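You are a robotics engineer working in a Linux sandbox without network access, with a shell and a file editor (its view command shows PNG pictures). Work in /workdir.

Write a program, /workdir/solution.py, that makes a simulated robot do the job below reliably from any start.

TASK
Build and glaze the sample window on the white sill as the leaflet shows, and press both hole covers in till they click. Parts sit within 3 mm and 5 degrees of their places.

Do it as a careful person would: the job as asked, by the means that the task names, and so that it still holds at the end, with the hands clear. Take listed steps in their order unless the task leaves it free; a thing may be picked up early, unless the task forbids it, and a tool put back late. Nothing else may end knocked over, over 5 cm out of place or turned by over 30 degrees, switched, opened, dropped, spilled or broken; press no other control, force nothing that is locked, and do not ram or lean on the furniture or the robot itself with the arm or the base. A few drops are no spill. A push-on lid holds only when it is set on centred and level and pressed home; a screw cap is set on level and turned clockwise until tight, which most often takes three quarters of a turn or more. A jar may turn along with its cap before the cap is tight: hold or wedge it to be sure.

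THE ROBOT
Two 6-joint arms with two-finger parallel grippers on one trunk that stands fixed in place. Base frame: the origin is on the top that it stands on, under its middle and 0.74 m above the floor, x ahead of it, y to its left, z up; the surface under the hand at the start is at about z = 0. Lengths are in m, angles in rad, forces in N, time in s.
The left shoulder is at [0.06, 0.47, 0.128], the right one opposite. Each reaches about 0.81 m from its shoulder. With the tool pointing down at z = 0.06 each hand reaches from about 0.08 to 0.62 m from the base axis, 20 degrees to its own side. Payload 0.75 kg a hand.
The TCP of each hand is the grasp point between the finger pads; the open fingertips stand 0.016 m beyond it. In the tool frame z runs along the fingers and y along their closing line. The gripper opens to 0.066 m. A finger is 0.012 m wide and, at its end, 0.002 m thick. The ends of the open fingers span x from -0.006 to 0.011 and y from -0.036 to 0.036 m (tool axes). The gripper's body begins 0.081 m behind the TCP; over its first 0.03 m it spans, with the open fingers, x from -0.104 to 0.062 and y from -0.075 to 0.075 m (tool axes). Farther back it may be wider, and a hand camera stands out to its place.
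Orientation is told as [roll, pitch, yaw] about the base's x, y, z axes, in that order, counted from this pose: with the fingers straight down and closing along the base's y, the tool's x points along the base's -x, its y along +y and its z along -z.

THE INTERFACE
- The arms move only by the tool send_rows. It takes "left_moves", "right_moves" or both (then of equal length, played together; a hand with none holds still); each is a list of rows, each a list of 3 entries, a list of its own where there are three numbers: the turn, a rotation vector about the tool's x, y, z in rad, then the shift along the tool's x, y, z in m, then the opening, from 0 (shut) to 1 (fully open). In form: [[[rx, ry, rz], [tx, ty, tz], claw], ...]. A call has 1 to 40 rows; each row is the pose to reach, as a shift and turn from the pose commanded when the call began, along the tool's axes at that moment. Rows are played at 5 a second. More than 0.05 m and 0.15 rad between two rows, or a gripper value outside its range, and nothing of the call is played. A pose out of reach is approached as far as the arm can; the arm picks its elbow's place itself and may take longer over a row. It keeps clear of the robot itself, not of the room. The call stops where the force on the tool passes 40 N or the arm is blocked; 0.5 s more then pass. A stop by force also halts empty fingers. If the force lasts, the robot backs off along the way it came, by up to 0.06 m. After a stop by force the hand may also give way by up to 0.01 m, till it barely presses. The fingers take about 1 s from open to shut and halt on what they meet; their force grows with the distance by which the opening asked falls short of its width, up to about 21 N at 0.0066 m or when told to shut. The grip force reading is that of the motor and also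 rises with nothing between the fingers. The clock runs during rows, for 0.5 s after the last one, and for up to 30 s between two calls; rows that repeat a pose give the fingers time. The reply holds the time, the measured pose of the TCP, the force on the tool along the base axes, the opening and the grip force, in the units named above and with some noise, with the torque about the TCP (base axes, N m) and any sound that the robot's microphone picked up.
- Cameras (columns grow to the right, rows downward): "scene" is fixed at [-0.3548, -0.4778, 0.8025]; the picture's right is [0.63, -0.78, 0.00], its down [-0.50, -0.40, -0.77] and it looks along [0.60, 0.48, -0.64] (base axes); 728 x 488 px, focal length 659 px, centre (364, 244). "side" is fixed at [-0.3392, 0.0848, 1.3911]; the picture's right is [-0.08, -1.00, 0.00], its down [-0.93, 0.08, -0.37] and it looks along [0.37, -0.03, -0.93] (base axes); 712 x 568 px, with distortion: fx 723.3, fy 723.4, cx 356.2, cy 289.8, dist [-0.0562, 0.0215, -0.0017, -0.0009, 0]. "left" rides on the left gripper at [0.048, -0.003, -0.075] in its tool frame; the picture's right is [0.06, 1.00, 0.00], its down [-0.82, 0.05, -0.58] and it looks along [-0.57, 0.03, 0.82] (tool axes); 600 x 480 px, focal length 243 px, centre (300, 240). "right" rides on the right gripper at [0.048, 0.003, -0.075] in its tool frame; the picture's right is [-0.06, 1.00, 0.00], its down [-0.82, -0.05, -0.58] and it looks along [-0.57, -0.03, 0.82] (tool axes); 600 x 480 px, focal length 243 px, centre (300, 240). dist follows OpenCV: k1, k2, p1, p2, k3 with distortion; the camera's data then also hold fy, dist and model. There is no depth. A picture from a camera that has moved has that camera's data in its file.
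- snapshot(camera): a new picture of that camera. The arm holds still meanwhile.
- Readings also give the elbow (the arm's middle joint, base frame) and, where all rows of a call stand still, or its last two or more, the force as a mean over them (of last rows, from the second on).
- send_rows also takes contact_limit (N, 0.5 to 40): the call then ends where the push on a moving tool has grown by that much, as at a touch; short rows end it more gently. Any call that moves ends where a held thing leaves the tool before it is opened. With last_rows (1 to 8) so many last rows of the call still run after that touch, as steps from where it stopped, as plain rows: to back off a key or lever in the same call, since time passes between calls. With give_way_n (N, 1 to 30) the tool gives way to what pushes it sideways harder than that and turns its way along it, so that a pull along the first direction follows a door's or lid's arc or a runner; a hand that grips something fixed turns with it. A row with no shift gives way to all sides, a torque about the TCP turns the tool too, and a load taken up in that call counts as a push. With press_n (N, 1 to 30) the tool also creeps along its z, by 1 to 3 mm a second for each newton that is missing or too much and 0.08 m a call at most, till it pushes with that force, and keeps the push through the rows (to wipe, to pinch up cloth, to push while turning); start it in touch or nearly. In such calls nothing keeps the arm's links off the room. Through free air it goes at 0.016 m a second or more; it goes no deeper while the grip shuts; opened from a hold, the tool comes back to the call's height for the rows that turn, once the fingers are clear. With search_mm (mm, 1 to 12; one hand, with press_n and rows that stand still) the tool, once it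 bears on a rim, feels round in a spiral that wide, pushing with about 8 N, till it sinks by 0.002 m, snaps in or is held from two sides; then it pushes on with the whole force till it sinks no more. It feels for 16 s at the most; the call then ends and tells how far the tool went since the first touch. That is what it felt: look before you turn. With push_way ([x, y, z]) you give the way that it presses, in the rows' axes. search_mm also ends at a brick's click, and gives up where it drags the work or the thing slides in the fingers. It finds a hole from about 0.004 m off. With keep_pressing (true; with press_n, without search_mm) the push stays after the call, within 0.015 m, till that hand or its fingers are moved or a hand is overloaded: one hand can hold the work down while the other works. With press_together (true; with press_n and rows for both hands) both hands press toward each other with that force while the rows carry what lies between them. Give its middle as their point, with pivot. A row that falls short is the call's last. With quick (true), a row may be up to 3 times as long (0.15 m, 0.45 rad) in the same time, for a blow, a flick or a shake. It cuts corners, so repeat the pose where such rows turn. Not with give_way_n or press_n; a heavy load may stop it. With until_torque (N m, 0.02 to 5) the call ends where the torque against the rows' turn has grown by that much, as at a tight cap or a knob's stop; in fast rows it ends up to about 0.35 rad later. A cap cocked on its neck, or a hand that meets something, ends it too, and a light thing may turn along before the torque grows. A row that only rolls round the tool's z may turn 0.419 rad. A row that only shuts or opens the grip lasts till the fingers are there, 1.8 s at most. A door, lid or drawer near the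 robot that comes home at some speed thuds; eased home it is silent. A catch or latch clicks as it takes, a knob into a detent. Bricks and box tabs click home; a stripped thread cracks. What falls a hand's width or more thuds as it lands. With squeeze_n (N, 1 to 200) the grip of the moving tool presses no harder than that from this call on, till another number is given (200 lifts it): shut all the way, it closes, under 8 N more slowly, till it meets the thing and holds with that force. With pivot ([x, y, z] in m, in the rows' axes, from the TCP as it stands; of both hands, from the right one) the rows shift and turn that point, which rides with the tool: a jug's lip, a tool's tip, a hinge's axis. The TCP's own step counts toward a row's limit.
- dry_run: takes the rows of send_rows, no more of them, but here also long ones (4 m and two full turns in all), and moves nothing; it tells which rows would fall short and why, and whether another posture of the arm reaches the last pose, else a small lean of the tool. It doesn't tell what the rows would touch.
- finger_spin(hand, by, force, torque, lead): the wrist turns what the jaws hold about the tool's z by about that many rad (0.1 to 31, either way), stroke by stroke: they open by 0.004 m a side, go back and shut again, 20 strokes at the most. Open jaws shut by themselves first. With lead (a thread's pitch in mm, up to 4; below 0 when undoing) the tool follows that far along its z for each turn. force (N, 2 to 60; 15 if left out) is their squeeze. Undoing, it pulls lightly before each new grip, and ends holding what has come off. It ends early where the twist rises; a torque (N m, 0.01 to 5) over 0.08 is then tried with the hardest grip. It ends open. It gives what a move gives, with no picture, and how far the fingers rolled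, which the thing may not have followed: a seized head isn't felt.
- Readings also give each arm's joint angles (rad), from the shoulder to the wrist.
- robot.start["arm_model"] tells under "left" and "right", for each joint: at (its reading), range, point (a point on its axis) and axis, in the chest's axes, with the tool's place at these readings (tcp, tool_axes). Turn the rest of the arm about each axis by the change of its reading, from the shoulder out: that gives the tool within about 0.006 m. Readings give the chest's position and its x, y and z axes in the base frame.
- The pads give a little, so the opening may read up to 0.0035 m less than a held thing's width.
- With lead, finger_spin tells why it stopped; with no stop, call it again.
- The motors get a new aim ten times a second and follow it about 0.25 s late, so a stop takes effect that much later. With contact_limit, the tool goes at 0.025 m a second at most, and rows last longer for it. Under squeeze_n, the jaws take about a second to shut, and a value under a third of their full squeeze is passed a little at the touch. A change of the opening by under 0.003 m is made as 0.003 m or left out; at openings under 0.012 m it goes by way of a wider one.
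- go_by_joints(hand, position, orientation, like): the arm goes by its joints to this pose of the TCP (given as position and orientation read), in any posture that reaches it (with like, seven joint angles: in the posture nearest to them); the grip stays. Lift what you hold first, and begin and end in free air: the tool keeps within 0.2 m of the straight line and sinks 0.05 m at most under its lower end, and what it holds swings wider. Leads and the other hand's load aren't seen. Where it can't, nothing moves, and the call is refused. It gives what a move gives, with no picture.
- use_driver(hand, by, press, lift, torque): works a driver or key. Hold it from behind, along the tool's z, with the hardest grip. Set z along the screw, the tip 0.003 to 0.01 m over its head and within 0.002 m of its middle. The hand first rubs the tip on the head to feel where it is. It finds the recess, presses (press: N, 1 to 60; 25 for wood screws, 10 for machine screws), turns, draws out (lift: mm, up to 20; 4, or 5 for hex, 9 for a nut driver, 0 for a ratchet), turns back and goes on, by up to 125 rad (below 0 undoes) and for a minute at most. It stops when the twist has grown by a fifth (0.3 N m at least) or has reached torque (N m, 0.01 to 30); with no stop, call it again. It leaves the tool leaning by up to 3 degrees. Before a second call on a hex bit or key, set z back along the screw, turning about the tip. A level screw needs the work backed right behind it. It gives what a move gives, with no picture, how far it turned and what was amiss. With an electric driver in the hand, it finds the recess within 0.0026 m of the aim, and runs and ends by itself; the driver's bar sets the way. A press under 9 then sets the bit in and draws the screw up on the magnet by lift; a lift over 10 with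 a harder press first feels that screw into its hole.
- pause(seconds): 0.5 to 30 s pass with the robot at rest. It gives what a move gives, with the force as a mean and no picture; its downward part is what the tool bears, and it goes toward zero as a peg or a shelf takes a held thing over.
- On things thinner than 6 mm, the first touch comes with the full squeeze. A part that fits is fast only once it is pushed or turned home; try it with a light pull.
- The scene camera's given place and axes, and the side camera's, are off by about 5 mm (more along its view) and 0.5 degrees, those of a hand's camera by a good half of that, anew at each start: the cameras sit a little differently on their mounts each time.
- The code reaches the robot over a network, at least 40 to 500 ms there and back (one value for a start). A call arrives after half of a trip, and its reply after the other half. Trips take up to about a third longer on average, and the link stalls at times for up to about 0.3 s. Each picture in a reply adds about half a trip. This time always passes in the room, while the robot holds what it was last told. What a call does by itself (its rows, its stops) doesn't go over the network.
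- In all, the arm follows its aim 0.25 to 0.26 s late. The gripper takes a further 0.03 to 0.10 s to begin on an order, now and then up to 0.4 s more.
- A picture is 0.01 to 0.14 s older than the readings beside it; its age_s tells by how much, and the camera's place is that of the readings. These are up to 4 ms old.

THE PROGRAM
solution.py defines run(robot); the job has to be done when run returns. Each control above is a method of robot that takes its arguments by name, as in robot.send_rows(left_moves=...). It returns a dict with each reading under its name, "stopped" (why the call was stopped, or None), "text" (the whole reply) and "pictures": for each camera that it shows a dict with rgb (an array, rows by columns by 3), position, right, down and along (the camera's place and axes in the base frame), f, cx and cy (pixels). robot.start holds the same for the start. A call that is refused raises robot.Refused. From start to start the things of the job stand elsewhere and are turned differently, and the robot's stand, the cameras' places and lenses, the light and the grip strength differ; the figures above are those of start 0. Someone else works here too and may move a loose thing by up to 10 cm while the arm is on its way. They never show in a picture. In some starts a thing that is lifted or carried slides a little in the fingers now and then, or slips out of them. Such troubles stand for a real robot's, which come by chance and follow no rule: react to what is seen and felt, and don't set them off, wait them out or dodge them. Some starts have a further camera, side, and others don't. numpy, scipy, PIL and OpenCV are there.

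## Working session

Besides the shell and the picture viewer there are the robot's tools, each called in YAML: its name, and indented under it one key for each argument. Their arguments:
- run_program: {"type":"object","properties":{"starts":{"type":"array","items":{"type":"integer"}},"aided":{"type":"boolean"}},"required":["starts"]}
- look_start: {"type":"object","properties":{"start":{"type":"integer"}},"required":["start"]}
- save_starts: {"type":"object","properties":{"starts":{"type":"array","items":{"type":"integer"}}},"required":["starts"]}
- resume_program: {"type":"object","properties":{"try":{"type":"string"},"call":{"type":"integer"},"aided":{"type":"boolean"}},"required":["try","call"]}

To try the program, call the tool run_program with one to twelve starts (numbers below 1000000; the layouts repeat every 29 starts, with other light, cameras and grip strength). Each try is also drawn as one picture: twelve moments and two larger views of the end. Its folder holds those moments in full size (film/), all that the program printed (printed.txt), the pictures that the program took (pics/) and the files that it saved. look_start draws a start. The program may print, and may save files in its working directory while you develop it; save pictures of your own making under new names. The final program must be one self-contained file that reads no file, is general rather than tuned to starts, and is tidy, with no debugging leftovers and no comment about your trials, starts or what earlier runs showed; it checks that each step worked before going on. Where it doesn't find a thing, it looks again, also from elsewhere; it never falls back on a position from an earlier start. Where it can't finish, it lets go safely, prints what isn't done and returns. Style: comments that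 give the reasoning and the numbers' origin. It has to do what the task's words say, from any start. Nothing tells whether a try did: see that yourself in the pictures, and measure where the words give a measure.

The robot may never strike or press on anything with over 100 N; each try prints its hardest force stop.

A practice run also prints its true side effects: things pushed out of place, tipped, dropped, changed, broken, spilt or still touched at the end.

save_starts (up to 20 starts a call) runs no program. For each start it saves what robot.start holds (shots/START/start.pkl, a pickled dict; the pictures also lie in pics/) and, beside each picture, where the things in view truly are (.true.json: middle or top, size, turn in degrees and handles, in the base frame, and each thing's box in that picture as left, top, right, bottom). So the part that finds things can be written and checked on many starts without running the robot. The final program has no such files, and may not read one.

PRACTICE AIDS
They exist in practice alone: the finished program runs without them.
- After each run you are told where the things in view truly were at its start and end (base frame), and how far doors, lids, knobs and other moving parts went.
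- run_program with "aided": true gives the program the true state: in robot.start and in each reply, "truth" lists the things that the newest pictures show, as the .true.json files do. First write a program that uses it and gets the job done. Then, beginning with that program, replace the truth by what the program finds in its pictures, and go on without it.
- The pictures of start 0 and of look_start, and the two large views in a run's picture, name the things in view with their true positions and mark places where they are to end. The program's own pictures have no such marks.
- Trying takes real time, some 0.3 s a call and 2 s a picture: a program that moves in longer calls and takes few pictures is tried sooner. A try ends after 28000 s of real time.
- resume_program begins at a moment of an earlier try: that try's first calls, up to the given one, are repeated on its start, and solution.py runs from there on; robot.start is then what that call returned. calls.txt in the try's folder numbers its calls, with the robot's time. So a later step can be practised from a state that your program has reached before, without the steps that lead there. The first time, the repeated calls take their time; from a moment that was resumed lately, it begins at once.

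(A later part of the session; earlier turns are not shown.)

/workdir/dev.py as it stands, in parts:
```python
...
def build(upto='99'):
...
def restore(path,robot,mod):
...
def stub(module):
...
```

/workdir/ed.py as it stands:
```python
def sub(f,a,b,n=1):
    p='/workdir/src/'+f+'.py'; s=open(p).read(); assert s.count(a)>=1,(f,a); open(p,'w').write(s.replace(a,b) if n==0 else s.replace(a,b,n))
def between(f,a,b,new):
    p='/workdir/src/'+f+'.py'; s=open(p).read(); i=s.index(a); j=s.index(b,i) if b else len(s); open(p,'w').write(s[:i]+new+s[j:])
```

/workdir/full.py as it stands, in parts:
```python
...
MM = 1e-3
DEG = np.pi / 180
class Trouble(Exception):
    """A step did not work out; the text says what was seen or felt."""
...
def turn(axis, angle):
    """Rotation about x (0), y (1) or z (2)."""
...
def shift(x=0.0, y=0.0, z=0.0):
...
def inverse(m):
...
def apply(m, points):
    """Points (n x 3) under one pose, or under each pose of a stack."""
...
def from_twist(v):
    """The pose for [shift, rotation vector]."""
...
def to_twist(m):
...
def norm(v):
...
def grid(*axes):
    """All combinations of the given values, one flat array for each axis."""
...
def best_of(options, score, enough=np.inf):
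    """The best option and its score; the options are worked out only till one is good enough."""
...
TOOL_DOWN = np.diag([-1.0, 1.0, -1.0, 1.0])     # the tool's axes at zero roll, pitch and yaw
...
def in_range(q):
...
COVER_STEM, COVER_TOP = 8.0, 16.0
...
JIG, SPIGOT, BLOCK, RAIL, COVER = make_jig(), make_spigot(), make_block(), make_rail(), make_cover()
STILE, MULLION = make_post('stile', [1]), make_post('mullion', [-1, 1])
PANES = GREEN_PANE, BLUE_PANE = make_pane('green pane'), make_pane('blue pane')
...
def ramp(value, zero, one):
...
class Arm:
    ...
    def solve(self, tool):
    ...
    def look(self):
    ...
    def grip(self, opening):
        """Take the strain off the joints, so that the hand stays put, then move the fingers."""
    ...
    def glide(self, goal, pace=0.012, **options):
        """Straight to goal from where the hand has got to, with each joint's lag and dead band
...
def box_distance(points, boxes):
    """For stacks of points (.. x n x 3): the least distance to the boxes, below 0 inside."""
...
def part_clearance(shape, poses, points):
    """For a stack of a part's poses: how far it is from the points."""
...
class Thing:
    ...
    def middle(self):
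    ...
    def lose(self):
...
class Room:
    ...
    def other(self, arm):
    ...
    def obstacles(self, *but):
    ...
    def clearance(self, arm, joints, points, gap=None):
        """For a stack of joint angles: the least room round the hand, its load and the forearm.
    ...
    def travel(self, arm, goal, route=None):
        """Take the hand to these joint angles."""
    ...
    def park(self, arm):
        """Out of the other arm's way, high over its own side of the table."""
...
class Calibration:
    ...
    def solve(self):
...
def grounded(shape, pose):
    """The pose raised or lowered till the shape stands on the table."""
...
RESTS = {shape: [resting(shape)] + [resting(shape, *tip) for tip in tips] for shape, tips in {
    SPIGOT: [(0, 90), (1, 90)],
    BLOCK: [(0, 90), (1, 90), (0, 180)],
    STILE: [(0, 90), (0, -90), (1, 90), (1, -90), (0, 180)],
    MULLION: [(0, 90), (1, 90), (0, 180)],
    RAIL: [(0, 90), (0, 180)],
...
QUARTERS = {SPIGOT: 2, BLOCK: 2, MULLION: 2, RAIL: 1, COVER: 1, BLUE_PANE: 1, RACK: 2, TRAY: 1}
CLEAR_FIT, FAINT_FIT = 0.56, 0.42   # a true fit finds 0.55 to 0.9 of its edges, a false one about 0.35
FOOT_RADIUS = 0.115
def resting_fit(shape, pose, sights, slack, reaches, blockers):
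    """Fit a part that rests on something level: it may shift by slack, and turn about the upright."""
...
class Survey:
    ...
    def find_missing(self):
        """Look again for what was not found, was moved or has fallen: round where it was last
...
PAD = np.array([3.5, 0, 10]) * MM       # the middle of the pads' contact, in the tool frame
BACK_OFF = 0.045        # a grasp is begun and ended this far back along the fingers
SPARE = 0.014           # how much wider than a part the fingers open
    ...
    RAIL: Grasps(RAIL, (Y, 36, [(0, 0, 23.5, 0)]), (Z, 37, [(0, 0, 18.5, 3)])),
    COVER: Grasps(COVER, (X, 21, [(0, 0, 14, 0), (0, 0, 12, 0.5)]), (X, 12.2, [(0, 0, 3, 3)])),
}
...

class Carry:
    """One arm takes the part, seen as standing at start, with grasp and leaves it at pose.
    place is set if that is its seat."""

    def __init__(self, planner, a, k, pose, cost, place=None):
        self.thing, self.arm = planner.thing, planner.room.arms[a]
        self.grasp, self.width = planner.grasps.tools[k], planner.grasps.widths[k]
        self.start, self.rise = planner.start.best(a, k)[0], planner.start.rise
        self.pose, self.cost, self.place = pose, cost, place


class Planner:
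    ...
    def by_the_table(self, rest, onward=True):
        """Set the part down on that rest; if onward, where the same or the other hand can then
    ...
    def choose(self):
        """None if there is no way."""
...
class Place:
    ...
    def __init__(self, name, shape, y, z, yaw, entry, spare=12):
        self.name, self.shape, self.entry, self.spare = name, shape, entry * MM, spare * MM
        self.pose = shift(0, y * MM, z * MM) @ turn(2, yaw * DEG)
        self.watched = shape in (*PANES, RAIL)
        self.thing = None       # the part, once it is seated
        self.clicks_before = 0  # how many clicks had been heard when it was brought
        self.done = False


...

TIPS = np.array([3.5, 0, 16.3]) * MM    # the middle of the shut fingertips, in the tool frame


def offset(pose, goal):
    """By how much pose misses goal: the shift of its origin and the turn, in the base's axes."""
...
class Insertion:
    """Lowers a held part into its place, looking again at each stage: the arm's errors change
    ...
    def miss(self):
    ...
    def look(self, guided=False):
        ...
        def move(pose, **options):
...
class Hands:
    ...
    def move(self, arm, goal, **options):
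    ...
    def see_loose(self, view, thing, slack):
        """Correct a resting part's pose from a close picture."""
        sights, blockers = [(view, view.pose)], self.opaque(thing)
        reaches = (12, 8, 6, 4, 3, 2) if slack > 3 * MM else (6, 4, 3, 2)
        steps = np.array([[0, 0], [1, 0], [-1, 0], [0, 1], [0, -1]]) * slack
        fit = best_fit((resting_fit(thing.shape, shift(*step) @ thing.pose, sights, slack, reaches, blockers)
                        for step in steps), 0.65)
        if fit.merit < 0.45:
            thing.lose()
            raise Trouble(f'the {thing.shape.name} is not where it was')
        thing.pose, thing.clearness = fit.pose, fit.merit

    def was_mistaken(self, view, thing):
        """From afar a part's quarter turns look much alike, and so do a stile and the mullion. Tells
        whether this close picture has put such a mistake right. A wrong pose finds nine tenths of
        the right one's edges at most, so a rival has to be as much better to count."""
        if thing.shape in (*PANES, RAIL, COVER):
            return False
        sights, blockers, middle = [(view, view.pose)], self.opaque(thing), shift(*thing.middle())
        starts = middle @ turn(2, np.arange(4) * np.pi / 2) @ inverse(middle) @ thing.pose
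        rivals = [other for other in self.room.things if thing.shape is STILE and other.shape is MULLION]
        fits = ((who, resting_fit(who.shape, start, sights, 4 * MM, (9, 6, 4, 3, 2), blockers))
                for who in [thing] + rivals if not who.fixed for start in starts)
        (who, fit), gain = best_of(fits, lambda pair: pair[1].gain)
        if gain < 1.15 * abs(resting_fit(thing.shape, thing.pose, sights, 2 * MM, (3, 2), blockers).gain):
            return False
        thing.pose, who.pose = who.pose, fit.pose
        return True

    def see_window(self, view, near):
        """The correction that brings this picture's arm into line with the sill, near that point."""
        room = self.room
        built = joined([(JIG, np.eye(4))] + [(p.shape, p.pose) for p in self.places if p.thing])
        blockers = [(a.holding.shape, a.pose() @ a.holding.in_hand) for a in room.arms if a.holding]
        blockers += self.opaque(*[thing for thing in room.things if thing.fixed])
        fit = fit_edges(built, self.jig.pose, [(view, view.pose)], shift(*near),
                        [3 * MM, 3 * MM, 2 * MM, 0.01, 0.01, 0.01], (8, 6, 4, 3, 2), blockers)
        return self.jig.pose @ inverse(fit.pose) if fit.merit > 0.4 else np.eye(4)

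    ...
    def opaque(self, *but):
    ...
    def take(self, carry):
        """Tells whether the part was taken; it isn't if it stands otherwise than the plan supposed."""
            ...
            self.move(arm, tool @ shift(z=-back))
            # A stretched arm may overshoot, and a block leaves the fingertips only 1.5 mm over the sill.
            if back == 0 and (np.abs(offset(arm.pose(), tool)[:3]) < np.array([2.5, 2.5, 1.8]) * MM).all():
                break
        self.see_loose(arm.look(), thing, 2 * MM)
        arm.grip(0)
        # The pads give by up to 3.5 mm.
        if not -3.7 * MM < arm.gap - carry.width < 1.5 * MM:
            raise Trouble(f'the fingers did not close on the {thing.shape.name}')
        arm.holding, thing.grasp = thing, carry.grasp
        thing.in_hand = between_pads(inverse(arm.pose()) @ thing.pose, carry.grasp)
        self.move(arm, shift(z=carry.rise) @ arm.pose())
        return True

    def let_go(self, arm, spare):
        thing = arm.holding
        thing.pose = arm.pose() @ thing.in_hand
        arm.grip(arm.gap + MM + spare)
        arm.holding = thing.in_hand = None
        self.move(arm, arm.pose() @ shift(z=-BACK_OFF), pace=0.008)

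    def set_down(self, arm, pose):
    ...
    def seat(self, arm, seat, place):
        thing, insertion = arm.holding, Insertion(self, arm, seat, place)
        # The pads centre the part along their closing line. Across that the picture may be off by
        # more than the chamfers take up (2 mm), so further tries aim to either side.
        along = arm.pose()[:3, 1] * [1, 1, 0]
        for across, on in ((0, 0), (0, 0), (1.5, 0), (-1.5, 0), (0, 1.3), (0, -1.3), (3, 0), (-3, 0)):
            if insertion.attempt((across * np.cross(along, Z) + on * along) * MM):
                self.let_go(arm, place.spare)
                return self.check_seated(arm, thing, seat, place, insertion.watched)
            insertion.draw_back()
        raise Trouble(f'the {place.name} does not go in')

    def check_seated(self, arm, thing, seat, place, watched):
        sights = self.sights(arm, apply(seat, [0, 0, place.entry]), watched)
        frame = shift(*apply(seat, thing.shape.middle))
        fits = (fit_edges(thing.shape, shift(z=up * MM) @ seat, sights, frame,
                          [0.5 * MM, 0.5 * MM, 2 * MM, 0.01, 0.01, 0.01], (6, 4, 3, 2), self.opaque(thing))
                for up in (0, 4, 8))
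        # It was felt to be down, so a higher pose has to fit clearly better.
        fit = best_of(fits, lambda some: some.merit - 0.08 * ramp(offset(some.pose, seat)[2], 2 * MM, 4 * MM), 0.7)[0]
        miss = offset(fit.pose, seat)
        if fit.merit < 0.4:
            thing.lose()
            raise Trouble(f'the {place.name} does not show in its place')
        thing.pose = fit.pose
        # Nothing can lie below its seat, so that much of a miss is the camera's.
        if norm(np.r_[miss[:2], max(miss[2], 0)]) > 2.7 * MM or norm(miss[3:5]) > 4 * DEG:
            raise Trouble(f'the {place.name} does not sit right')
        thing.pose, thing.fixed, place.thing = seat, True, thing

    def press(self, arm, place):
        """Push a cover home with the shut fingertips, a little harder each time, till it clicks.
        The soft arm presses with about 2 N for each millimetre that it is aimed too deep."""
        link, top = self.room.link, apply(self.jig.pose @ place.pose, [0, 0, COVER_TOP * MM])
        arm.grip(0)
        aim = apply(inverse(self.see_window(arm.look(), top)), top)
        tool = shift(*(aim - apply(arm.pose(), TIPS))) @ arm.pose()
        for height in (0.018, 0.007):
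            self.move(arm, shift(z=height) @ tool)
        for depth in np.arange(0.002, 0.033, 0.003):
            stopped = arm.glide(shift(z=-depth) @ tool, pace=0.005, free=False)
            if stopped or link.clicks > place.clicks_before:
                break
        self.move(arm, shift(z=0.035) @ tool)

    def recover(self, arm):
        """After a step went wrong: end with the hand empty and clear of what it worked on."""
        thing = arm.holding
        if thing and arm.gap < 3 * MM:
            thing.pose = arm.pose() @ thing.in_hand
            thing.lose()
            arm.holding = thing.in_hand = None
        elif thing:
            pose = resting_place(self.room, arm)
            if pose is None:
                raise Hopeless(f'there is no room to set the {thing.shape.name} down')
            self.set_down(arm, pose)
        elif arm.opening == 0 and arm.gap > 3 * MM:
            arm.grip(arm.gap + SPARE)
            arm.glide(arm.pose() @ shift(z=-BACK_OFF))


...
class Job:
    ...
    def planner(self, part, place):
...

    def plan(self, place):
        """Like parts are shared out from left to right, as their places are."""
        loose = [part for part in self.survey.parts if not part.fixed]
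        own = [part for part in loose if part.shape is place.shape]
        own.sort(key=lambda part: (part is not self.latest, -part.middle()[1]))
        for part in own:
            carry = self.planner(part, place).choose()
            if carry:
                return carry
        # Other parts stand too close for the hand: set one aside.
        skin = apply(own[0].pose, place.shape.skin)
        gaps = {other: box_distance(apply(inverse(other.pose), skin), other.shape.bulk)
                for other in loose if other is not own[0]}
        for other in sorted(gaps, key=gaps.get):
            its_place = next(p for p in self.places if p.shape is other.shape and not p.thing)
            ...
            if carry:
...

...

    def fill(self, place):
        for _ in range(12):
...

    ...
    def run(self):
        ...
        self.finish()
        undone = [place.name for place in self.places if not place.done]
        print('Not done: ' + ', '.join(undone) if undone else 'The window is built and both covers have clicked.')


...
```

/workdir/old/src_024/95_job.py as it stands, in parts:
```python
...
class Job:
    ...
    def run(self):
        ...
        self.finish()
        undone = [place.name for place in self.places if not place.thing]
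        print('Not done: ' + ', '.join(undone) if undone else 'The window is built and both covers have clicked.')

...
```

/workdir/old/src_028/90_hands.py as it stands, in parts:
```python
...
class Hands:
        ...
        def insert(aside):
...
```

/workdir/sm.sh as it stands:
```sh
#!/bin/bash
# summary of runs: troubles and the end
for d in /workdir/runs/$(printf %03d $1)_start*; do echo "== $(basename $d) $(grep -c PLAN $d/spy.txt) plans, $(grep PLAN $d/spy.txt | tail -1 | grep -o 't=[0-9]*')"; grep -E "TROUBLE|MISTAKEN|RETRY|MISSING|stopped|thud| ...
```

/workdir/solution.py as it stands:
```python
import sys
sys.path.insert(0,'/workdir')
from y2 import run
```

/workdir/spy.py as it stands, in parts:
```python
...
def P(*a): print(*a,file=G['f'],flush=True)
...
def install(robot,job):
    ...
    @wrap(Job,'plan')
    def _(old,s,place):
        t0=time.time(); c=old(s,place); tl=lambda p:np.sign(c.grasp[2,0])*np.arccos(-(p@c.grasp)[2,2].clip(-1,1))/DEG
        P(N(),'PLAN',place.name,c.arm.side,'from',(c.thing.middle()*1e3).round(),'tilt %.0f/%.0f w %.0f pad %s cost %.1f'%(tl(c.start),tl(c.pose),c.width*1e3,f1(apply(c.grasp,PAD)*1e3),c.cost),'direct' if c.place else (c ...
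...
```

```bash
cd /workdir && ls /tmp/q1_*; cat > /tmp/j.py <<'EOF'
import sys; sys.path.insert(0,'/workdir')
import dev,full,glob,collections
from full import *
R=collections.defaultdict(list)
for f in sorted(glob.glob('/tmp/q1_*')):
    for n,view,cam,shape,pose,bl in dev.restore(f,None,full):
        if pose[2,2]<.9 or shape is SPIGOT: continue
        S=[(view,cam)]; own=resting_fit(shape,pose,S,2*MM,(3,2),bl)
        st=pose@shift(*shape.middle)@turn(0,np.pi)@shift(*-shape.middle)
        g=resting_fit(shape,st,S,2*MM,(3,2),bl).gain
        R[shape.name].append('%.0f/%.0f'%(g-own.gain,own.gain))
for k,v in R.items(): print(k,len(v),' '.join(v))
EOF
OMP_NUM_THREADS=1 python /tmp/j.py; grep -E "PLAN left stile|_loose stile" runs/034_start8/spy.txt | cut -c1-150 | head -24
```

```text
/tmp/q1_031_start19.pkl
/tmp/q1_031_start20.pkl
/tmp/q1_031_start21.pkl
/tmp/q1_031_start22.pkl
/tmp/q1_031_start23.pkl
/tmp/q1_031_start24.pkl
/tmp/q1_031_start25.pkl
/tmp/q1_031_start26.pkl
setting block 34 -38/59 -44/66 -43/67 -47/73 -38/67 -44/69 -39/67 -37/57 -59/79 -42/66 -46/69 -30/56 -38/65 -58/76 -37/67 -41/58 -41/70 -35/62 -38/57 -46/65 -46/69 -40/71 -40/60 -47/75 -45/73 -44/77 -47/72 -46/70 -25/51 -42/73 -31/51 -35/55 -26/48 -36/52
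stile 24 -9/112 -11/106 -11/117 -9/89 -12/114 -9/100 -7/114 -12/120 -9/95 -13/109 -8/106 -8/103 -10/98 5/34 5/34 -10/116 -11/121 -12/107 -6/104 -7/102 -10/104 -9/108 -10/93 -11/101
mullion 8 -45/153 -12/113 -20/141 -21/135 -16/128 -23/127 -18/123 -22/120
242 PLAN left stile right from [ 452. -207.   54.] tilt -15/-15 w 36 pad [0.0 0.0 66.0] cost 1.9 [210. 116.] (1s, t=289)
  244 _loose stile 0.93/175 [0.3 -0.2 0.1 0.1 -0.1 -0.8] 
  248 _loose stile 0.84/215 [0.1 -0.2 -0.0 -0.1 -0.1 -0.2] 
  260 _loose stile 0.92/175 [0.7 0.5 -0.1 -0.1 -0.1 -0.1] 
260 PLAN left stile left from [211. 120.  52.] tilt 0/0 w 36 pad [0.0 0.0 66.0] cost 0.0 direct (0s, t=306)
  263 _loose stile 0.90/183 [-0.2 0.7 1.0 0.1 0.1 0.0] 
  267 _loose stile 0.76/228 [-0.3 0.1 -0.0 -0.0 0.1 0.2] 
280 PLAN left stile left from [207.  59.  19.] tilt 30/60 w 32 pad [4.3 9.0 52.0] cost 9.0 [ 88. 154.] (1s, t=347)
  282 _loose stile 0.83/182 [-2.4 -0.3 0.2 -0.2 0.2 -0.4] 
  286 _loose stile 0.84/224 [1.5 0.3 -0.1 0.2 -0.0 0.3] 
296 PLAN left stile left from [217.  68.  19.] tilt -45/-45 w 32 pad [4.3 -9.0 84.0] cost 5.8 direct (1s, t=387)
  299 _loose stile 0.81/137 [-1.2 0.4 0.3 0.1 0.0 -0.1] 
  303 _loose stile 0.82/179 [0.1 -0.2 0.0 0.1 0.1 -0.0] 
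  373 _loose stile 0.78/134 [0.3 -2.0 0.5 -0.3 0.3 0.6] 
373 PLAN left stile left from [210. 268.  52.] tilt 0/0 w 36 pad [0.0 0.0 66.0] cost 0.0 direct (0s, t=501)
  375 _loose stile 0.48/101 [0.8 0.1 0.1 0.2 -0.1 -0.1] 
375 PLAN left stile left from [211. 268.  53.] tilt -0/-0 w 36 pad [0.0 0.0 66.0] cost 0.0 direct (0s, t=504)
  377 _loose stile 0.90/171 [-0.1 -0.2 -0.2 0.0 0.1 0.1] 
  381 _loose stile 0.83/204 [-0.3 -0.1 0.5 -0.1 -0.1 -0.1] 
  402 _loose stile 0.88/167 [0.2 0.7 0.8 0.1 -0.1 -0.3] 
  406 _loose stile 0.80/209 [0.5 -0.2 -0.2 0.0 -0.0 -0.0] 
```

```bash
cd /workdir && cat > /tmp/e.py <<'EOF'
import sys; sys.path.insert(0,'/workdir')
from ed import *
between('90_hands','    def was_mistaken','    def see_window','''    def was_mistaken(self, view, thing):
        """From afar a part's quarter turns look much alike, and so do a stile and the mullion.
        Tells whether this close picture has put such a mistake right."""
        shape, pose, sights, blockers = thing.shape, thing.pose, [(view, view.pose)], self.opaque(thing)
        if shape in (*PANES, RAIL):
            return False
        # Only a part that was once lost may have tumbled.
        turns = CUBE_TURNS if thing.last_seen is not None else turn(2, np.arange(4) * np.pi / 2)
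        floor = (pose - grounded(shape, pose))[2, 3]
        starts = [shift(z=floor) @ grounded(shape, start)
                  for start in pose @ shift(*shape.middle) @ turns @ shift(*-shape.middle)]
        rivals = [other for other in self.room.things if shape is STILE and other.shape is MULLION]
        fits = ((who, resting_fit(who.shape, start, sights, 4 * MM, (9, 6, 4, 3, 2), blockers))
                for who in [thing] + rivals if not who.fixed for start in starts)
        (who, fit), worth = best_of(fits, lambda pair: pair[1].worth)
        # The likest wrong pose, a stile on its head, is worth a tenth less than the right one.
        if worth < 1.06 * resting_fit(shape, pose, sights, 2 * MM, (3, 2), blockers).worth + 2:
            return False
        thing.pose, who.pose = who.pose, fit.pose
        return True

''')
sub('65_find','''CLEAR_FIT, FAINT_FIT =''','''CUBE_TURNS = from_twist(np.pad(Rotation.create_group('O').as_rotvec(), ((0, 0), (3, 0))))
CLEAR_FIT, FAINT_FIT =''')
sub('80_plan','''(X, 21, [(0, 0, 14, 0), (0, 0, 12, 0.5)]), (X, 12.2, [(0, 0, 3, 3)])),''','''(X, 21, [(0, 0, 14, 0), (0, 0, 12, 0.5), (0, 0, 5, 3)])),''')
sub('90_hands','''            raise Trouble(f'the fingers did not close on the {thing.shape.name}')''','''            thing.lose()
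            raise Trouble(f'the fingers did not close on the {thing.shape.name}')''')
sub('90_hands','''[0.5 * MM, 0.5 * MM, 2 * MM, 0.01, 0.01, 0.01], (6, 4, 3, 2), self.opaque(thing))
                for up in (0, 4, 8))''','''[1.2 * MM, 1.2 * MM, 2 * MM, 0.01, 0.01, 0.01], (8, 6, 4, 3, 2), self.opaque(thing))
                for up in (0, 4, 8))''')
sub('90_hands','''        # Nothing can lie below its seat, so that much of a miss is the camera's.
        if norm(np.r_[miss[:2], max(miss[2], 0)]) > 2.7 * MM or norm(miss[3:5]) > 4 * DEG:''','''        # What is down in its seat can't be far aside, so 2 mm of that are granted to the camera.
        if miss[2] > 2.7 * MM or norm(miss[:2]) > 4.5 * MM or norm(miss[3:5]) > 4 * DEG:''')
EOF
python /tmp/e.py; python -c "import dev; dev.build()"
cat > q3.py <<'EOF'
# null distribution of the rival poses at the close view
import dev,full,glob,collections,sys,time
from full import *
R=collections.defaultdict(list)
for f in sorted(glob.glob(sys.argv[1])):
    for n,view,cam,shape,pose,bl in dev.restore(f,None,full):
        S=[(view,cam)]; own=resting_fit(shape,pose,S,2*MM,(3,2),bl); floor=(pose-grounded(shape,pose))[2,3]; t0=time.time()
        F=[resting_fit(shape,shift(z=floor)@grounded(shape,st),S,4*MM,(9,6,4,3,2),bl) for st in pose@shift(*shape.middle)@CUBE_TURNS@shift(*-shape.middle)]
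        def same(T):
            if shape is COVER: return T[2,2]>.9
            if shape is SPIGOT: return abs(np.diag(T)).min()>.9
            return T[2,2]>.9 and (T[0,0] if shape is STILE else abs(T[0,0]))>.9
        eq=np.array([same(T) for T in CUBE_TURNS]); w=np.array([f.worth for f in F])
        R[shape.name+(' lying' if abs(pose[2,2])<.9 else '')].append((w[~eq].max()/own.worth,w[eq].max()/own.worth,own.worth,time.time()-t0))
        if abs(pose[2,2])<.9 or w.max()>1.06*own.worth+2: print(f[-12:],n,shape.name,'up %.1f merit %.2f worth %.0f other %.0f same %.0f'%(pose[2,2],own.merit,own.worth,w[~eq].max(),w[eq].max()),np.round(to_twist(CUBE_TURNS[np.where(eq,-99,w).argmax()])[3:]/DEG))
for k,v in R.items(): v=np.array(v); print(k,len(v),'other',np.sort(v[:,0])[::-1][:5],'same',np.sort(v[:,1])[::-1][:4],'worth',v[:,2].mean().round(),'t',v[:,3].mean().round(1))
EOF
export OMP_NUM_THREADS=1; python q3.py '/tmp/q1_031*'
```

```text
_start22.pkl 178 spigot up -0.0 merit 0.85 worth 48 other 9 same 49 [ 0.  0. 90.]
_start23.pkl 304 stile up 1.0 merit 0.53 worth 18 other 88 same 18 [  0.   0. 180.]
_start23.pkl 380 stile up 1.0 merit 0.52 worth 18 other 100 same 17 [  0.   0. 180.]
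_start24.pkl 89 spigot up -0.0 merit 0.89 worth 56 other -1 same 56 [-69. -69.  69.]
spigot 26 other [0.26 0.12 0.11 0.11 0.11] same [1.02 1.02 1.02 1.02] worth 36.0 t 0.3
setting block 34 other [0.5  0.47 0.43 0.42 0.41] same [1.01 1.01 1.01 1.  ] worth 58.0 t 0.3
stile 24 other [5.64 4.83 0.93 0.93 0.92] same [1. 1. 1. 1.] worth 88.0 t 0.5
mullion 8 other [0.86 0.85 0.83 0.81 0.81] same [1. 1. 1. 1.] worth 114.0 t 0.6
spigot lying 2 other [ 0.19 -0.03] same [1.01 1.  ] worth 52.0 t 0.4
```

```bash
cd /workdir && cat > /tmp/e.py <<'EOF'
import sys; sys.path.insert(0,'/workdir')
from ed import *
sub('90_hands','''        # The likest wrong pose, a stile on its head, is worth a tenth less than the right one.
        if worth < 1.06 * resting_fit(shape, pose, sights, 2 * MM, (3, 2), blockers).worth + 2:''','''        # Fits of one pose differ by 2 in 100; the likest wrong one, a stile on its head, loses 7.
        if worth < 1.04 * resting_fit(shape, pose, sights, 2 * MM, (3, 2), blockers).worth:''')
sub('90_hands','''TIPS = np.array([3.5, 0, 16.3]) * MM    # the middle of the shut fingertips, in the tool frame


''','')
sub('80_plan','''BACK_OFF = 0.045 ''','''TIPS = np.array([3.5, 0, 16.3]) * MM    # and of the shut fingertips
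BACK_OFF = 0.045 ''')
sub('80_plan','''class Carry:''','''def plan_shove(room, thing):
    """An arm, and the tool poses by which its shut fingertips push a part 7 cm clear of what
    it lies against; None if there is no such way."""
    points, outline = room.obstacles(thing), apply(thing.pose, thing.shape.corners) - thing.middle()
    sides, fores, rolls = grid([-0.4, 0, 0.4], [-0.4, 0, 0.4], np.arange(4) * np.pi / 2)
    options = []
    for heading in turn(2, np.arange(0, 360, 15) * DEG):
        way = heading[:3, 0]
        gaps = part_clearance(thing.shape, shift(*np.outer(way, np.arange(8) * 0.01)) @ thing.pose, points)
        if gaps.min() < min(gaps[0], 0) - 2 * MM or gaps[-1] < gaps[0] + 0.005:
            continue
        tips = thing.middle() + way * ((outline @ way).min() - 0.014) + Z * (outline[:, 2].min() + 0.008)
        starts = shift(*tips) @ heading @ turn(0, sides) @ turn(1, fores) @ turn(2, rolls) @ TOOL_DOWN @ shift(*-TIPS)
        steps = shift(*(np.outer(way, [0, 0, 0.04, 0.08, 0.07]) + np.outer(Z, [0.05, 0, 0, 0, 0.05])))
        costs = sides ** 2 + fores ** 2 + 2 * ramp(gaps[-1], 0.03, 0)
        options += [(cost, arm, steps @ start) for cost, start in zip(costs, starts) for arm in room.arms]
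    for _, arm, tools in sorted(options, key=lambda option: option[0]):
        joints = arm.solve(tools)
        if in_range(joints).all() and room.clearance(arm, joints, points, 0.0).min() > 0:
            return arm, tools
    return None


class Carry:''')
sub('90_hands','''    def let_go(self, arm, spare):''','''    def shove(self, thing):
        """For a part that no grasp suits. It is looked for afresh in any case, since it may
        also lie otherwise than it seemed to."""
        room, plan = self.room, thing.shape not in PANES and plan_shove(self.room, thing)
        try:
            if not plan:
                raise Trouble('no hand can bring it to its place')
            arm, tools = plan
            room.park(room.other(arm))
            arm.grip(0)
            room.travel(arm, arm.solve(tools[0]))
            for tool in [tools[0], *tools[1:]]:
                self.move(arm, tool, pace=0.006)
            thing.pose = shift(*(tools[-1] - tools[0])[:3, 3]) @ thing.pose
        finally:
            thing.lose()

    def let_go(self, arm, spare):'''.replace('[tools[0], *tools[1:]]','tools'))
between('90_hands','    def press(self, arm, place):','    def recover','''    def press(self, arm, place, heard):
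        """Push a cover home with the shut fingertips, a little harder each time, till there have
        been more clicks than heard. The soft arm presses with about 2 N for each millimetre
        that it is aimed too deep."""
        link, top = self.room.link, apply(self.jig.pose @ place.pose, [0, 0, COVER_TOP * MM])
        for _ in range(3):
            if link.clicks > heard:
                return
            arm.grip(0)
            aim = apply(inverse(self.see_window(arm.look(), top)), top)
            tool = shift(*(aim - apply(arm.pose(), TIPS))) @ arm.pose()
            for height in (0.018, 0.007):
                self.move(arm, shift(z=height) @ tool)
            for depth in np.arange(0.002, 0.033, 0.003):
                if arm.glide(shift(z=-depth) @ tool, pace=0.005, free=False) or link.clicks > heard:
                    break
            self.move(arm, shift(z=0.035) @ tool)
        if link.clicks == heard:
            raise Trouble('it does not click')

''')
sub('90_hands','''        thing.pose, thing.fixed, place.thing = seat, True, thing
''','''        thing.pose = seat
''')
sub('90_hands','''        thing, insertion = arm.holding, Insertion(self, arm, seat, place)
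        # The pads''','''        thing, insertion = arm.holding, Insertion(self, arm, seat, place)
        # The pads''')
sub('85_places','''        self.thing = None       # the part, once it is seated
        self.clicks_before = 0  # how many clicks had been heard when it was brought
        self.done = False
''','''        self.thing = None       # the part, once it is home
''')
between('95_job','    def plan(self, place):','    def fill(','''    def plan(self, place, own):
        """The next carry toward bringing one of the parts own to this place; None if there is none."""
        room = self.room
        for part in own:
            carry = self.planner(part, place).choose()
            if carry:
                return carry
        # If it is only that other parts stand too close for the hand, set one aside.
        skin = apply(own[0].pose, place.shape.skin)
        gaps = {other: box_distance(apply(inverse(other.pose), skin), other.shape.bulk)
                for other in self.survey.parts if not other.fixed and other is not own[0]}
        near = [other for other in sorted(gaps, key=gaps.get) if gaps[other] < 0.08]
        everything, room.things = room.things, [thing for thing in room.things if thing not in near]
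        helps = near and self.planner(own[0], place).choose()
        room.things = everything
        for other in near if helps else []:
            its_place = next(p for p in self.places if p.shape is other.shape and not p.thing)
            carry = self.planner(other, its_place).by_the_table(RESTS[other.shape][0])
            if carry:
                return carry
        return None

    def step(self, place):
        """One carry toward filling this place."""
        hands, room = self.hands, self.room
        for arm in room.arms:
            hands.recover(arm)
        self.survey.find_missing()
        # Like parts are shared out from left to right, as their places are.
        own = sorted((part for part in self.survey.parts if part.shape is place.shape and not part.fixed),
                     key=lambda part: (part is not self.latest, -part.middle()[1]))
        carry = self.plan(place, own)
        if not carry:
            return hands.shove(own[0])
        thing = self.latest = carry.thing
        try:
            if not hands.take(carry):
                return
        except Trouble:
            thing.failed.append((carry.arm, carry.start @ carry.grasp))
            raise
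        thing.failed.clear()
        if not carry.place:
            return hands.set_down(carry.arm, carry.pose)
        heard = room.link.clicks
        hands.seat(carry.arm, carry.pose, place)
        if place.shape is COVER:
            hands.press(carry.arm, place, heard)
        thing.fixed, place.thing = True, thing

''')
sub('95_job',"if not place.done]","if not place.thing]")
EOF
python /tmp/e.py
python - <<'EOF'
s=open('/workdir/spy.py').read()
s=s.replace("""    def _(old,s,place):
        t0=time.time(); c=old(s,place); tl=""","""    def _(old,s,place,own):
        t0=time.time(); c=old(s,place,own)
        if not c: P(N(),'NO PLAN',place.name,'(%.0fs)'%(time.time()-t0)); return c
        tl=""")
open('/workdir/spy.py','w').write(s)
EOF
sed -i 's/TROUBLE|MISTAKEN/TROUBLE|NO PLAN|MISTAKEN/' sm.sh
echo '"/workdir/runs/034_start6/s311.pkl"' > from.json; python -c "import dev; dev.stub('y1')"; ls runs/034_start3/*.pkl | tail -13 | head -4; grep -n "^ *31[01]\b" runs/034_start6/calls.txt
```

```text
runs/034_start3/s514.pkl
runs/034_start3/s548.pkl
runs/034_start3/s568.pkl
runs/034_start3/s582.pkl
310:310 571.0 s send_rows
311:311 571.2 s snapshot
```

resume_program:
  try: "034_start6"
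  call: 311
  aided: true

```text
start 6: the program ran to its end; ended at 1142 s after 379 calls; force stops 0; side effects: none; picture: runs/035_start6/film.png
truly, at the start (base frame, m): frame spigot middle [0.065, -0.267, 0.023], turned -11.0 degrees; white window stile middle [0.152, -0.228, 0.052], turned -174.0 degrees; frame spigot middle [0.33, -0.436, 0.023], turned -101.0 degrees; white window mullion middle [0.134, -0.13, 0.052], turned 70.0 degrees; frame spigot middle [0.366, -0.265, 0.023], turned -33.0 degrees; white window stile middle [0.483, -0.273, 0.052], turned 157.0 degrees; blue setting block middle [0.462, 0.254, 0.009], turned 34.0 degrees; blue setting block middle [0.214, 0.271, 0.009], turned 8.0 degrees; blue setting block middle [0.176, 0.18, 0.009], turned 10.0 degrees; blue setting block middle [0.2, 0.434, 0.009], turned 76.0 degrees; green tinted pane middle [0.371, 0.365, 0.055], turned -90.0 degrees; blue tinted pane middle [0.431, 0.365, 0.055], turned -90.0 degrees; white head rail middle [0.238, -0.009, 0.019], turned -89.0 degrees; black hole cover middle [0.17, -0.326, 0.008], turned 157.0 degrees; black hole cover middle [0.449, -0.006, 0.008], turned -60.0 degrees; leaflet middle [0.606, -0.007, 0.133], turned -90.0 degrees
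truly, at the end (base frame, m): frame spigot middle [0.341, 0.02, 0.043], turned 90.0 degrees; white window stile middle [0.341, 0.194, 0.092], turned -90.0 degrees; frame spigot middle [0.341, -0.158, 0.043], turned -90.0 degrees; white window mullion middle [0.341, 0.02, 0.092], turned -90.0 degrees; frame spigot middle [0.341, 0.198, 0.043], turned -90.0 degrees; white window stile middle [0.341, -0.154, 0.092], turned 90.0 degrees; blue setting block middle [0.341, -0.106, 0.044], turned -90.0 degrees; blue setting block middle [0.341, 0.072, 0.044], turned 90.0 degrees; blue setting block middle [0.341, -0.032, 0.044], turned 90.0 degrees; blue setting block middle [0.341, 0.146, 0.044], turned -90.0 degrees; green tinted pane middle [0.34, 0.108, 0.092], turned 90.0 degrees; blue tinted pane middle [0.341, -0.068, 0.092], turned -90.0 degrees; white head rail middle [0.341, 0.02, 0.148], turned -90.0 degrees; black hole cover middle [0.341, -0.158, 0.167], turned 176.0 degrees; black hole cover middle [0.341, 0.198, 0.167], turned 96.0 degrees
The window is built and both covers have clicked.
```

```bash
cd /workdir && grep -E "PLAN|search|fallen|truth|MISTAKEN|TROUBLE|RETRY" runs/035_start6/spy.txt | cut -c1-150 | head -16; echo '"/workdir/runs/034_start3/s582.pkl"' > from.json
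```

```text
311 NO PLAN setting block 4 (4s)
325 search 3 views 3s: setting [493 441  12] up0.0
325 fallen 0s same
  truth [0.485, 0.443, 0.011] yaw 42.0 tilt 90 [0.0, 0.022]
325 PLAN setting block 4 left from [493. 441.  12.] tilt 30/30 w 26 pad [0.0 5.5 13.0] cost 11.7 [214. 308.] (2s, t=29)
327 MISTAKEN setting block [-13.2 14.9 0.9 -134.6 -119.5 -0.0]
327 PLAN setting block 4 left from [492. 443.  14.] tilt -45/-45 w 26 pad [0.0 5.5 13.0] cost 7.0 [120.  90.] (4s, t=37)
329 MISTAKEN setting block [13.1 -14.6 0.3 -0.1 0.1 179.7]
329 PLAN setting block 4 left from [496. 441.  15.] tilt 15/15 w 26 pad [0.0 5.5 13.0] cost 11.1 [270. 339.] (2s, t=42)
347 PLAN setting block 4 left from [273. 323.  12.] tilt 45/45 w 26 pad [0.0 5.5 13.0] cost 6.2 [120.  90.] (4s, t=62)
365 PLAN setting block 4 right from [120.  90.  10.] tilt -7/-8 w 26 pad [0.0 5.5 13.0] cost 0.8 direct (1s, t=79)
  truth [0.341, -0.106, 0.044] yaw -90.0 tilt 0 [0.035, 0.053]
388 PLAN left stile right from [ 158. -229.   53.] tilt -15/-15 w 36 pad [0.0 0.0 66.0] cost 1.7 [122. 124.] (1s, t=105)
406 PLAN left stile left from [121. 122.  55.] tilt 0/0 w 36 pad [0.0 0.0 66.0] cost 0.0 direct (0s, t=119)
  truth [0.341, 0.194, 0.092] yaw -90.0 tilt 0 [0.04, 0.144]
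431 PLAN right stile right from [ 488. -276.   52.] tilt -0/-0 w 36 pad [0.0 0.0 66.0] cost 0.0 direct (0s, t=141)
```

resume_program:
  try: "034_start3"
  call: 582
  aided: true

```text
start 3: the program ran to its end; ended at 1159 s after 97 calls; force stops 0; side effects: none; picture: runs/036_start3/film.png
truly, at the start (base frame, m): frame spigot middle [0.241, -0.238, 0.023], turned 121.0 degrees; white window stile middle [0.344, -0.331, 0.052], turned 7.0 degrees; frame spigot middle [0.347, -0.179, 0.023], turned -140.0 degrees; white window mullion middle [0.259, -0.451, 0.052], turned 91.0 degrees; frame spigot middle [0.025, -0.227, 0.023], turned -122.0 degrees; white window stile middle [-0.008, -0.338, 0.052], turned -160.0 degrees; blue setting block middle [0.478, 0.491, 0.009], turned -5.0 degrees; blue setting block middle [0.151, 0.313, 0.009], turned 163.0 degrees; blue setting block middle [0.394, 0.183, 0.009], turned -70.0 degrees; blue setting block middle [0.402, 0.077, 0.009], turned -93.0 degrees; green tinted pane middle [0.321, 0.415, 0.055], turned -90.0 degrees; blue tinted pane middle [0.381, 0.415, 0.055], turned -90.0 degrees; white head rail middle [0.178, 0.058, 0.019], turned 100.0 degrees; black hole cover middle [0.308, -0.236, 0.008], turned -147.0 degrees; black hole cover middle [0.246, -0.309, 0.008], turned 71.0 degrees; leaflet middle [0.543, 0.062, 0.133], turned -89.0 degrees
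truly, at the end (base frame, m): frame spigot middle [0.291, -0.108, 0.043], turned -90.0 degrees; white window stile middle [0.292, 0.243, 0.092], turned -90.0 degrees; frame spigot middle [0.291, 0.248, 0.043], turned -90.0 degrees; white window mullion middle [0.292, 0.069, 0.092], turned -90.0 degrees; frame spigot middle [0.291, 0.07, 0.043], turned 90.0 degrees; white window stile middle [0.292, -0.104, 0.092], turned 90.0 degrees; blue setting block middle [0.292, 0.195, 0.044], turned -90.0 degrees; blue setting block middle [0.292, 0.121, 0.044], turned -90.0 degrees; blue setting block middle [0.291, 0.018, 0.044], turned -90.0 degrees; blue setting block middle [0.291, -0.057, 0.044], turned 90.0 degrees; green tinted pane middle [0.292, 0.158, 0.092], turned -90.0 degrees; blue tinted pane middle [0.292, -0.021, 0.092], turned 90.0 degrees; white head rail middle [0.292, 0.069, 0.148], turned 90.0 degrees; black hole cover middle [0.292, 0.247, 0.167], turned 43.0 degrees; black hole cover middle [0.292, -0.109, 0.167], turned 179.0 degrees
The window is built and both covers have clicked.
```

```bash
cd /workdir && grep -E "PLAN|search|fallen|truth|MISTAKEN|TROUBLE|RETRY|grip|_loose|held h" runs/036_start3/spy.txt | cut -c1-150 | head -50
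```

```text
589 search 3 views 1s: hole co [142 143   8] up-1.0
589 fallen 0s same
  truth [0.141, 0.143, 0.008] yaw -130.0 tilt 180 [0.0, 0.016]
590 PLAN left hole cover left from [142. 143.   8.] tilt -45/-45 w 21 pad [0.0 0.0 5.0] cost 16.5 [142. 240.] (5s, t=20)
  593 _loose hole c 0.91/20 [1.5 0.9 0.4 -0.0 -0.0 -0.2] 
  597 _loose hole c 0.69/29 [0.2 -0.8 -0.2 -0.0 -0.0 0.1] 
  599 grip 0.0 -> 19.5 moved [-0.1 -0.4 -0.0] 
  603 held hole c 0.58/15 [-0.4 0.1 0.1 0.0 0.1 -0.0] slid [-0.2 0.3 0.1]
  608 grip 34.5 -> 34.3 moved [0.0 -0.2 0.1] 
  610 _loose hole c 0.96/21 [-0.6 -3.6 0.2 -0.0 0.0 0.0] 
610 PLAN left hole cover left from [149. 236.  11.] tilt 23/68 w 21 pad [0.0 0.0 14.0] cost 8.9 direct (2s, t=44)
  613 _loose hole c 0.82/28 [0.1 -1.6 -0.1 0.0 -0.0 -0.8] 
  617 _loose hole c 0.91/44 [0.6 0.1 1.0 -0.0 -0.0 0.4] 
  619 grip 0.0 -> 19.5 moved [0.0 -0.1 -0.2] 
  632 grip 32.5 -> 32.4 moved [-0.0 -0.0 0.1] 
  636 grip 0.0 -> 0.0 moved [-0.1 0.4 0.3] 
  truth [0.293, 0.247, 0.168] yaw 42.0 tilt 0 [0.16, 0.176]
644 PLAN right hole cover right from [ 248. -309.    9.] tilt -0/-0 w 21 pad [0.0 0.0 14.0] cost 0.5 direct (1s, t=98)
  647 _loose hole c 0.84/19 [0.3 -0.1 -0.4 -0.0 -0.0 0.1] 
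  651 _loose hole c 0.88/39 [-0.1 -0.3 -0.4 -0.0 0.0 0.3] 
  653 grip 0.0 -> 19.5 moved [-0.3 -0.2 -0.3] 
  665 grip 32.5 -> 32.4 moved [0.1 0.5 0.0] 
  669 grip 0.0 -> 0.0 moved [0.1 0.0 0.5] 
  truth [0.292, -0.109, 0.168] yaw 179.0 tilt 0 [0.16, 0.176]
```

```bash
cd /workdir && echo null > from.json; echo '{"seed":2,"kinds":["stile","block","cover","mullion","spigot"],"count":3,"gone":[0.04,0.25]}' > drops.json; python -c "import dev; dev.stub('y2')"; rm -rf old/src_036; cp -r src old/src_036
```

```text
(no output)
```

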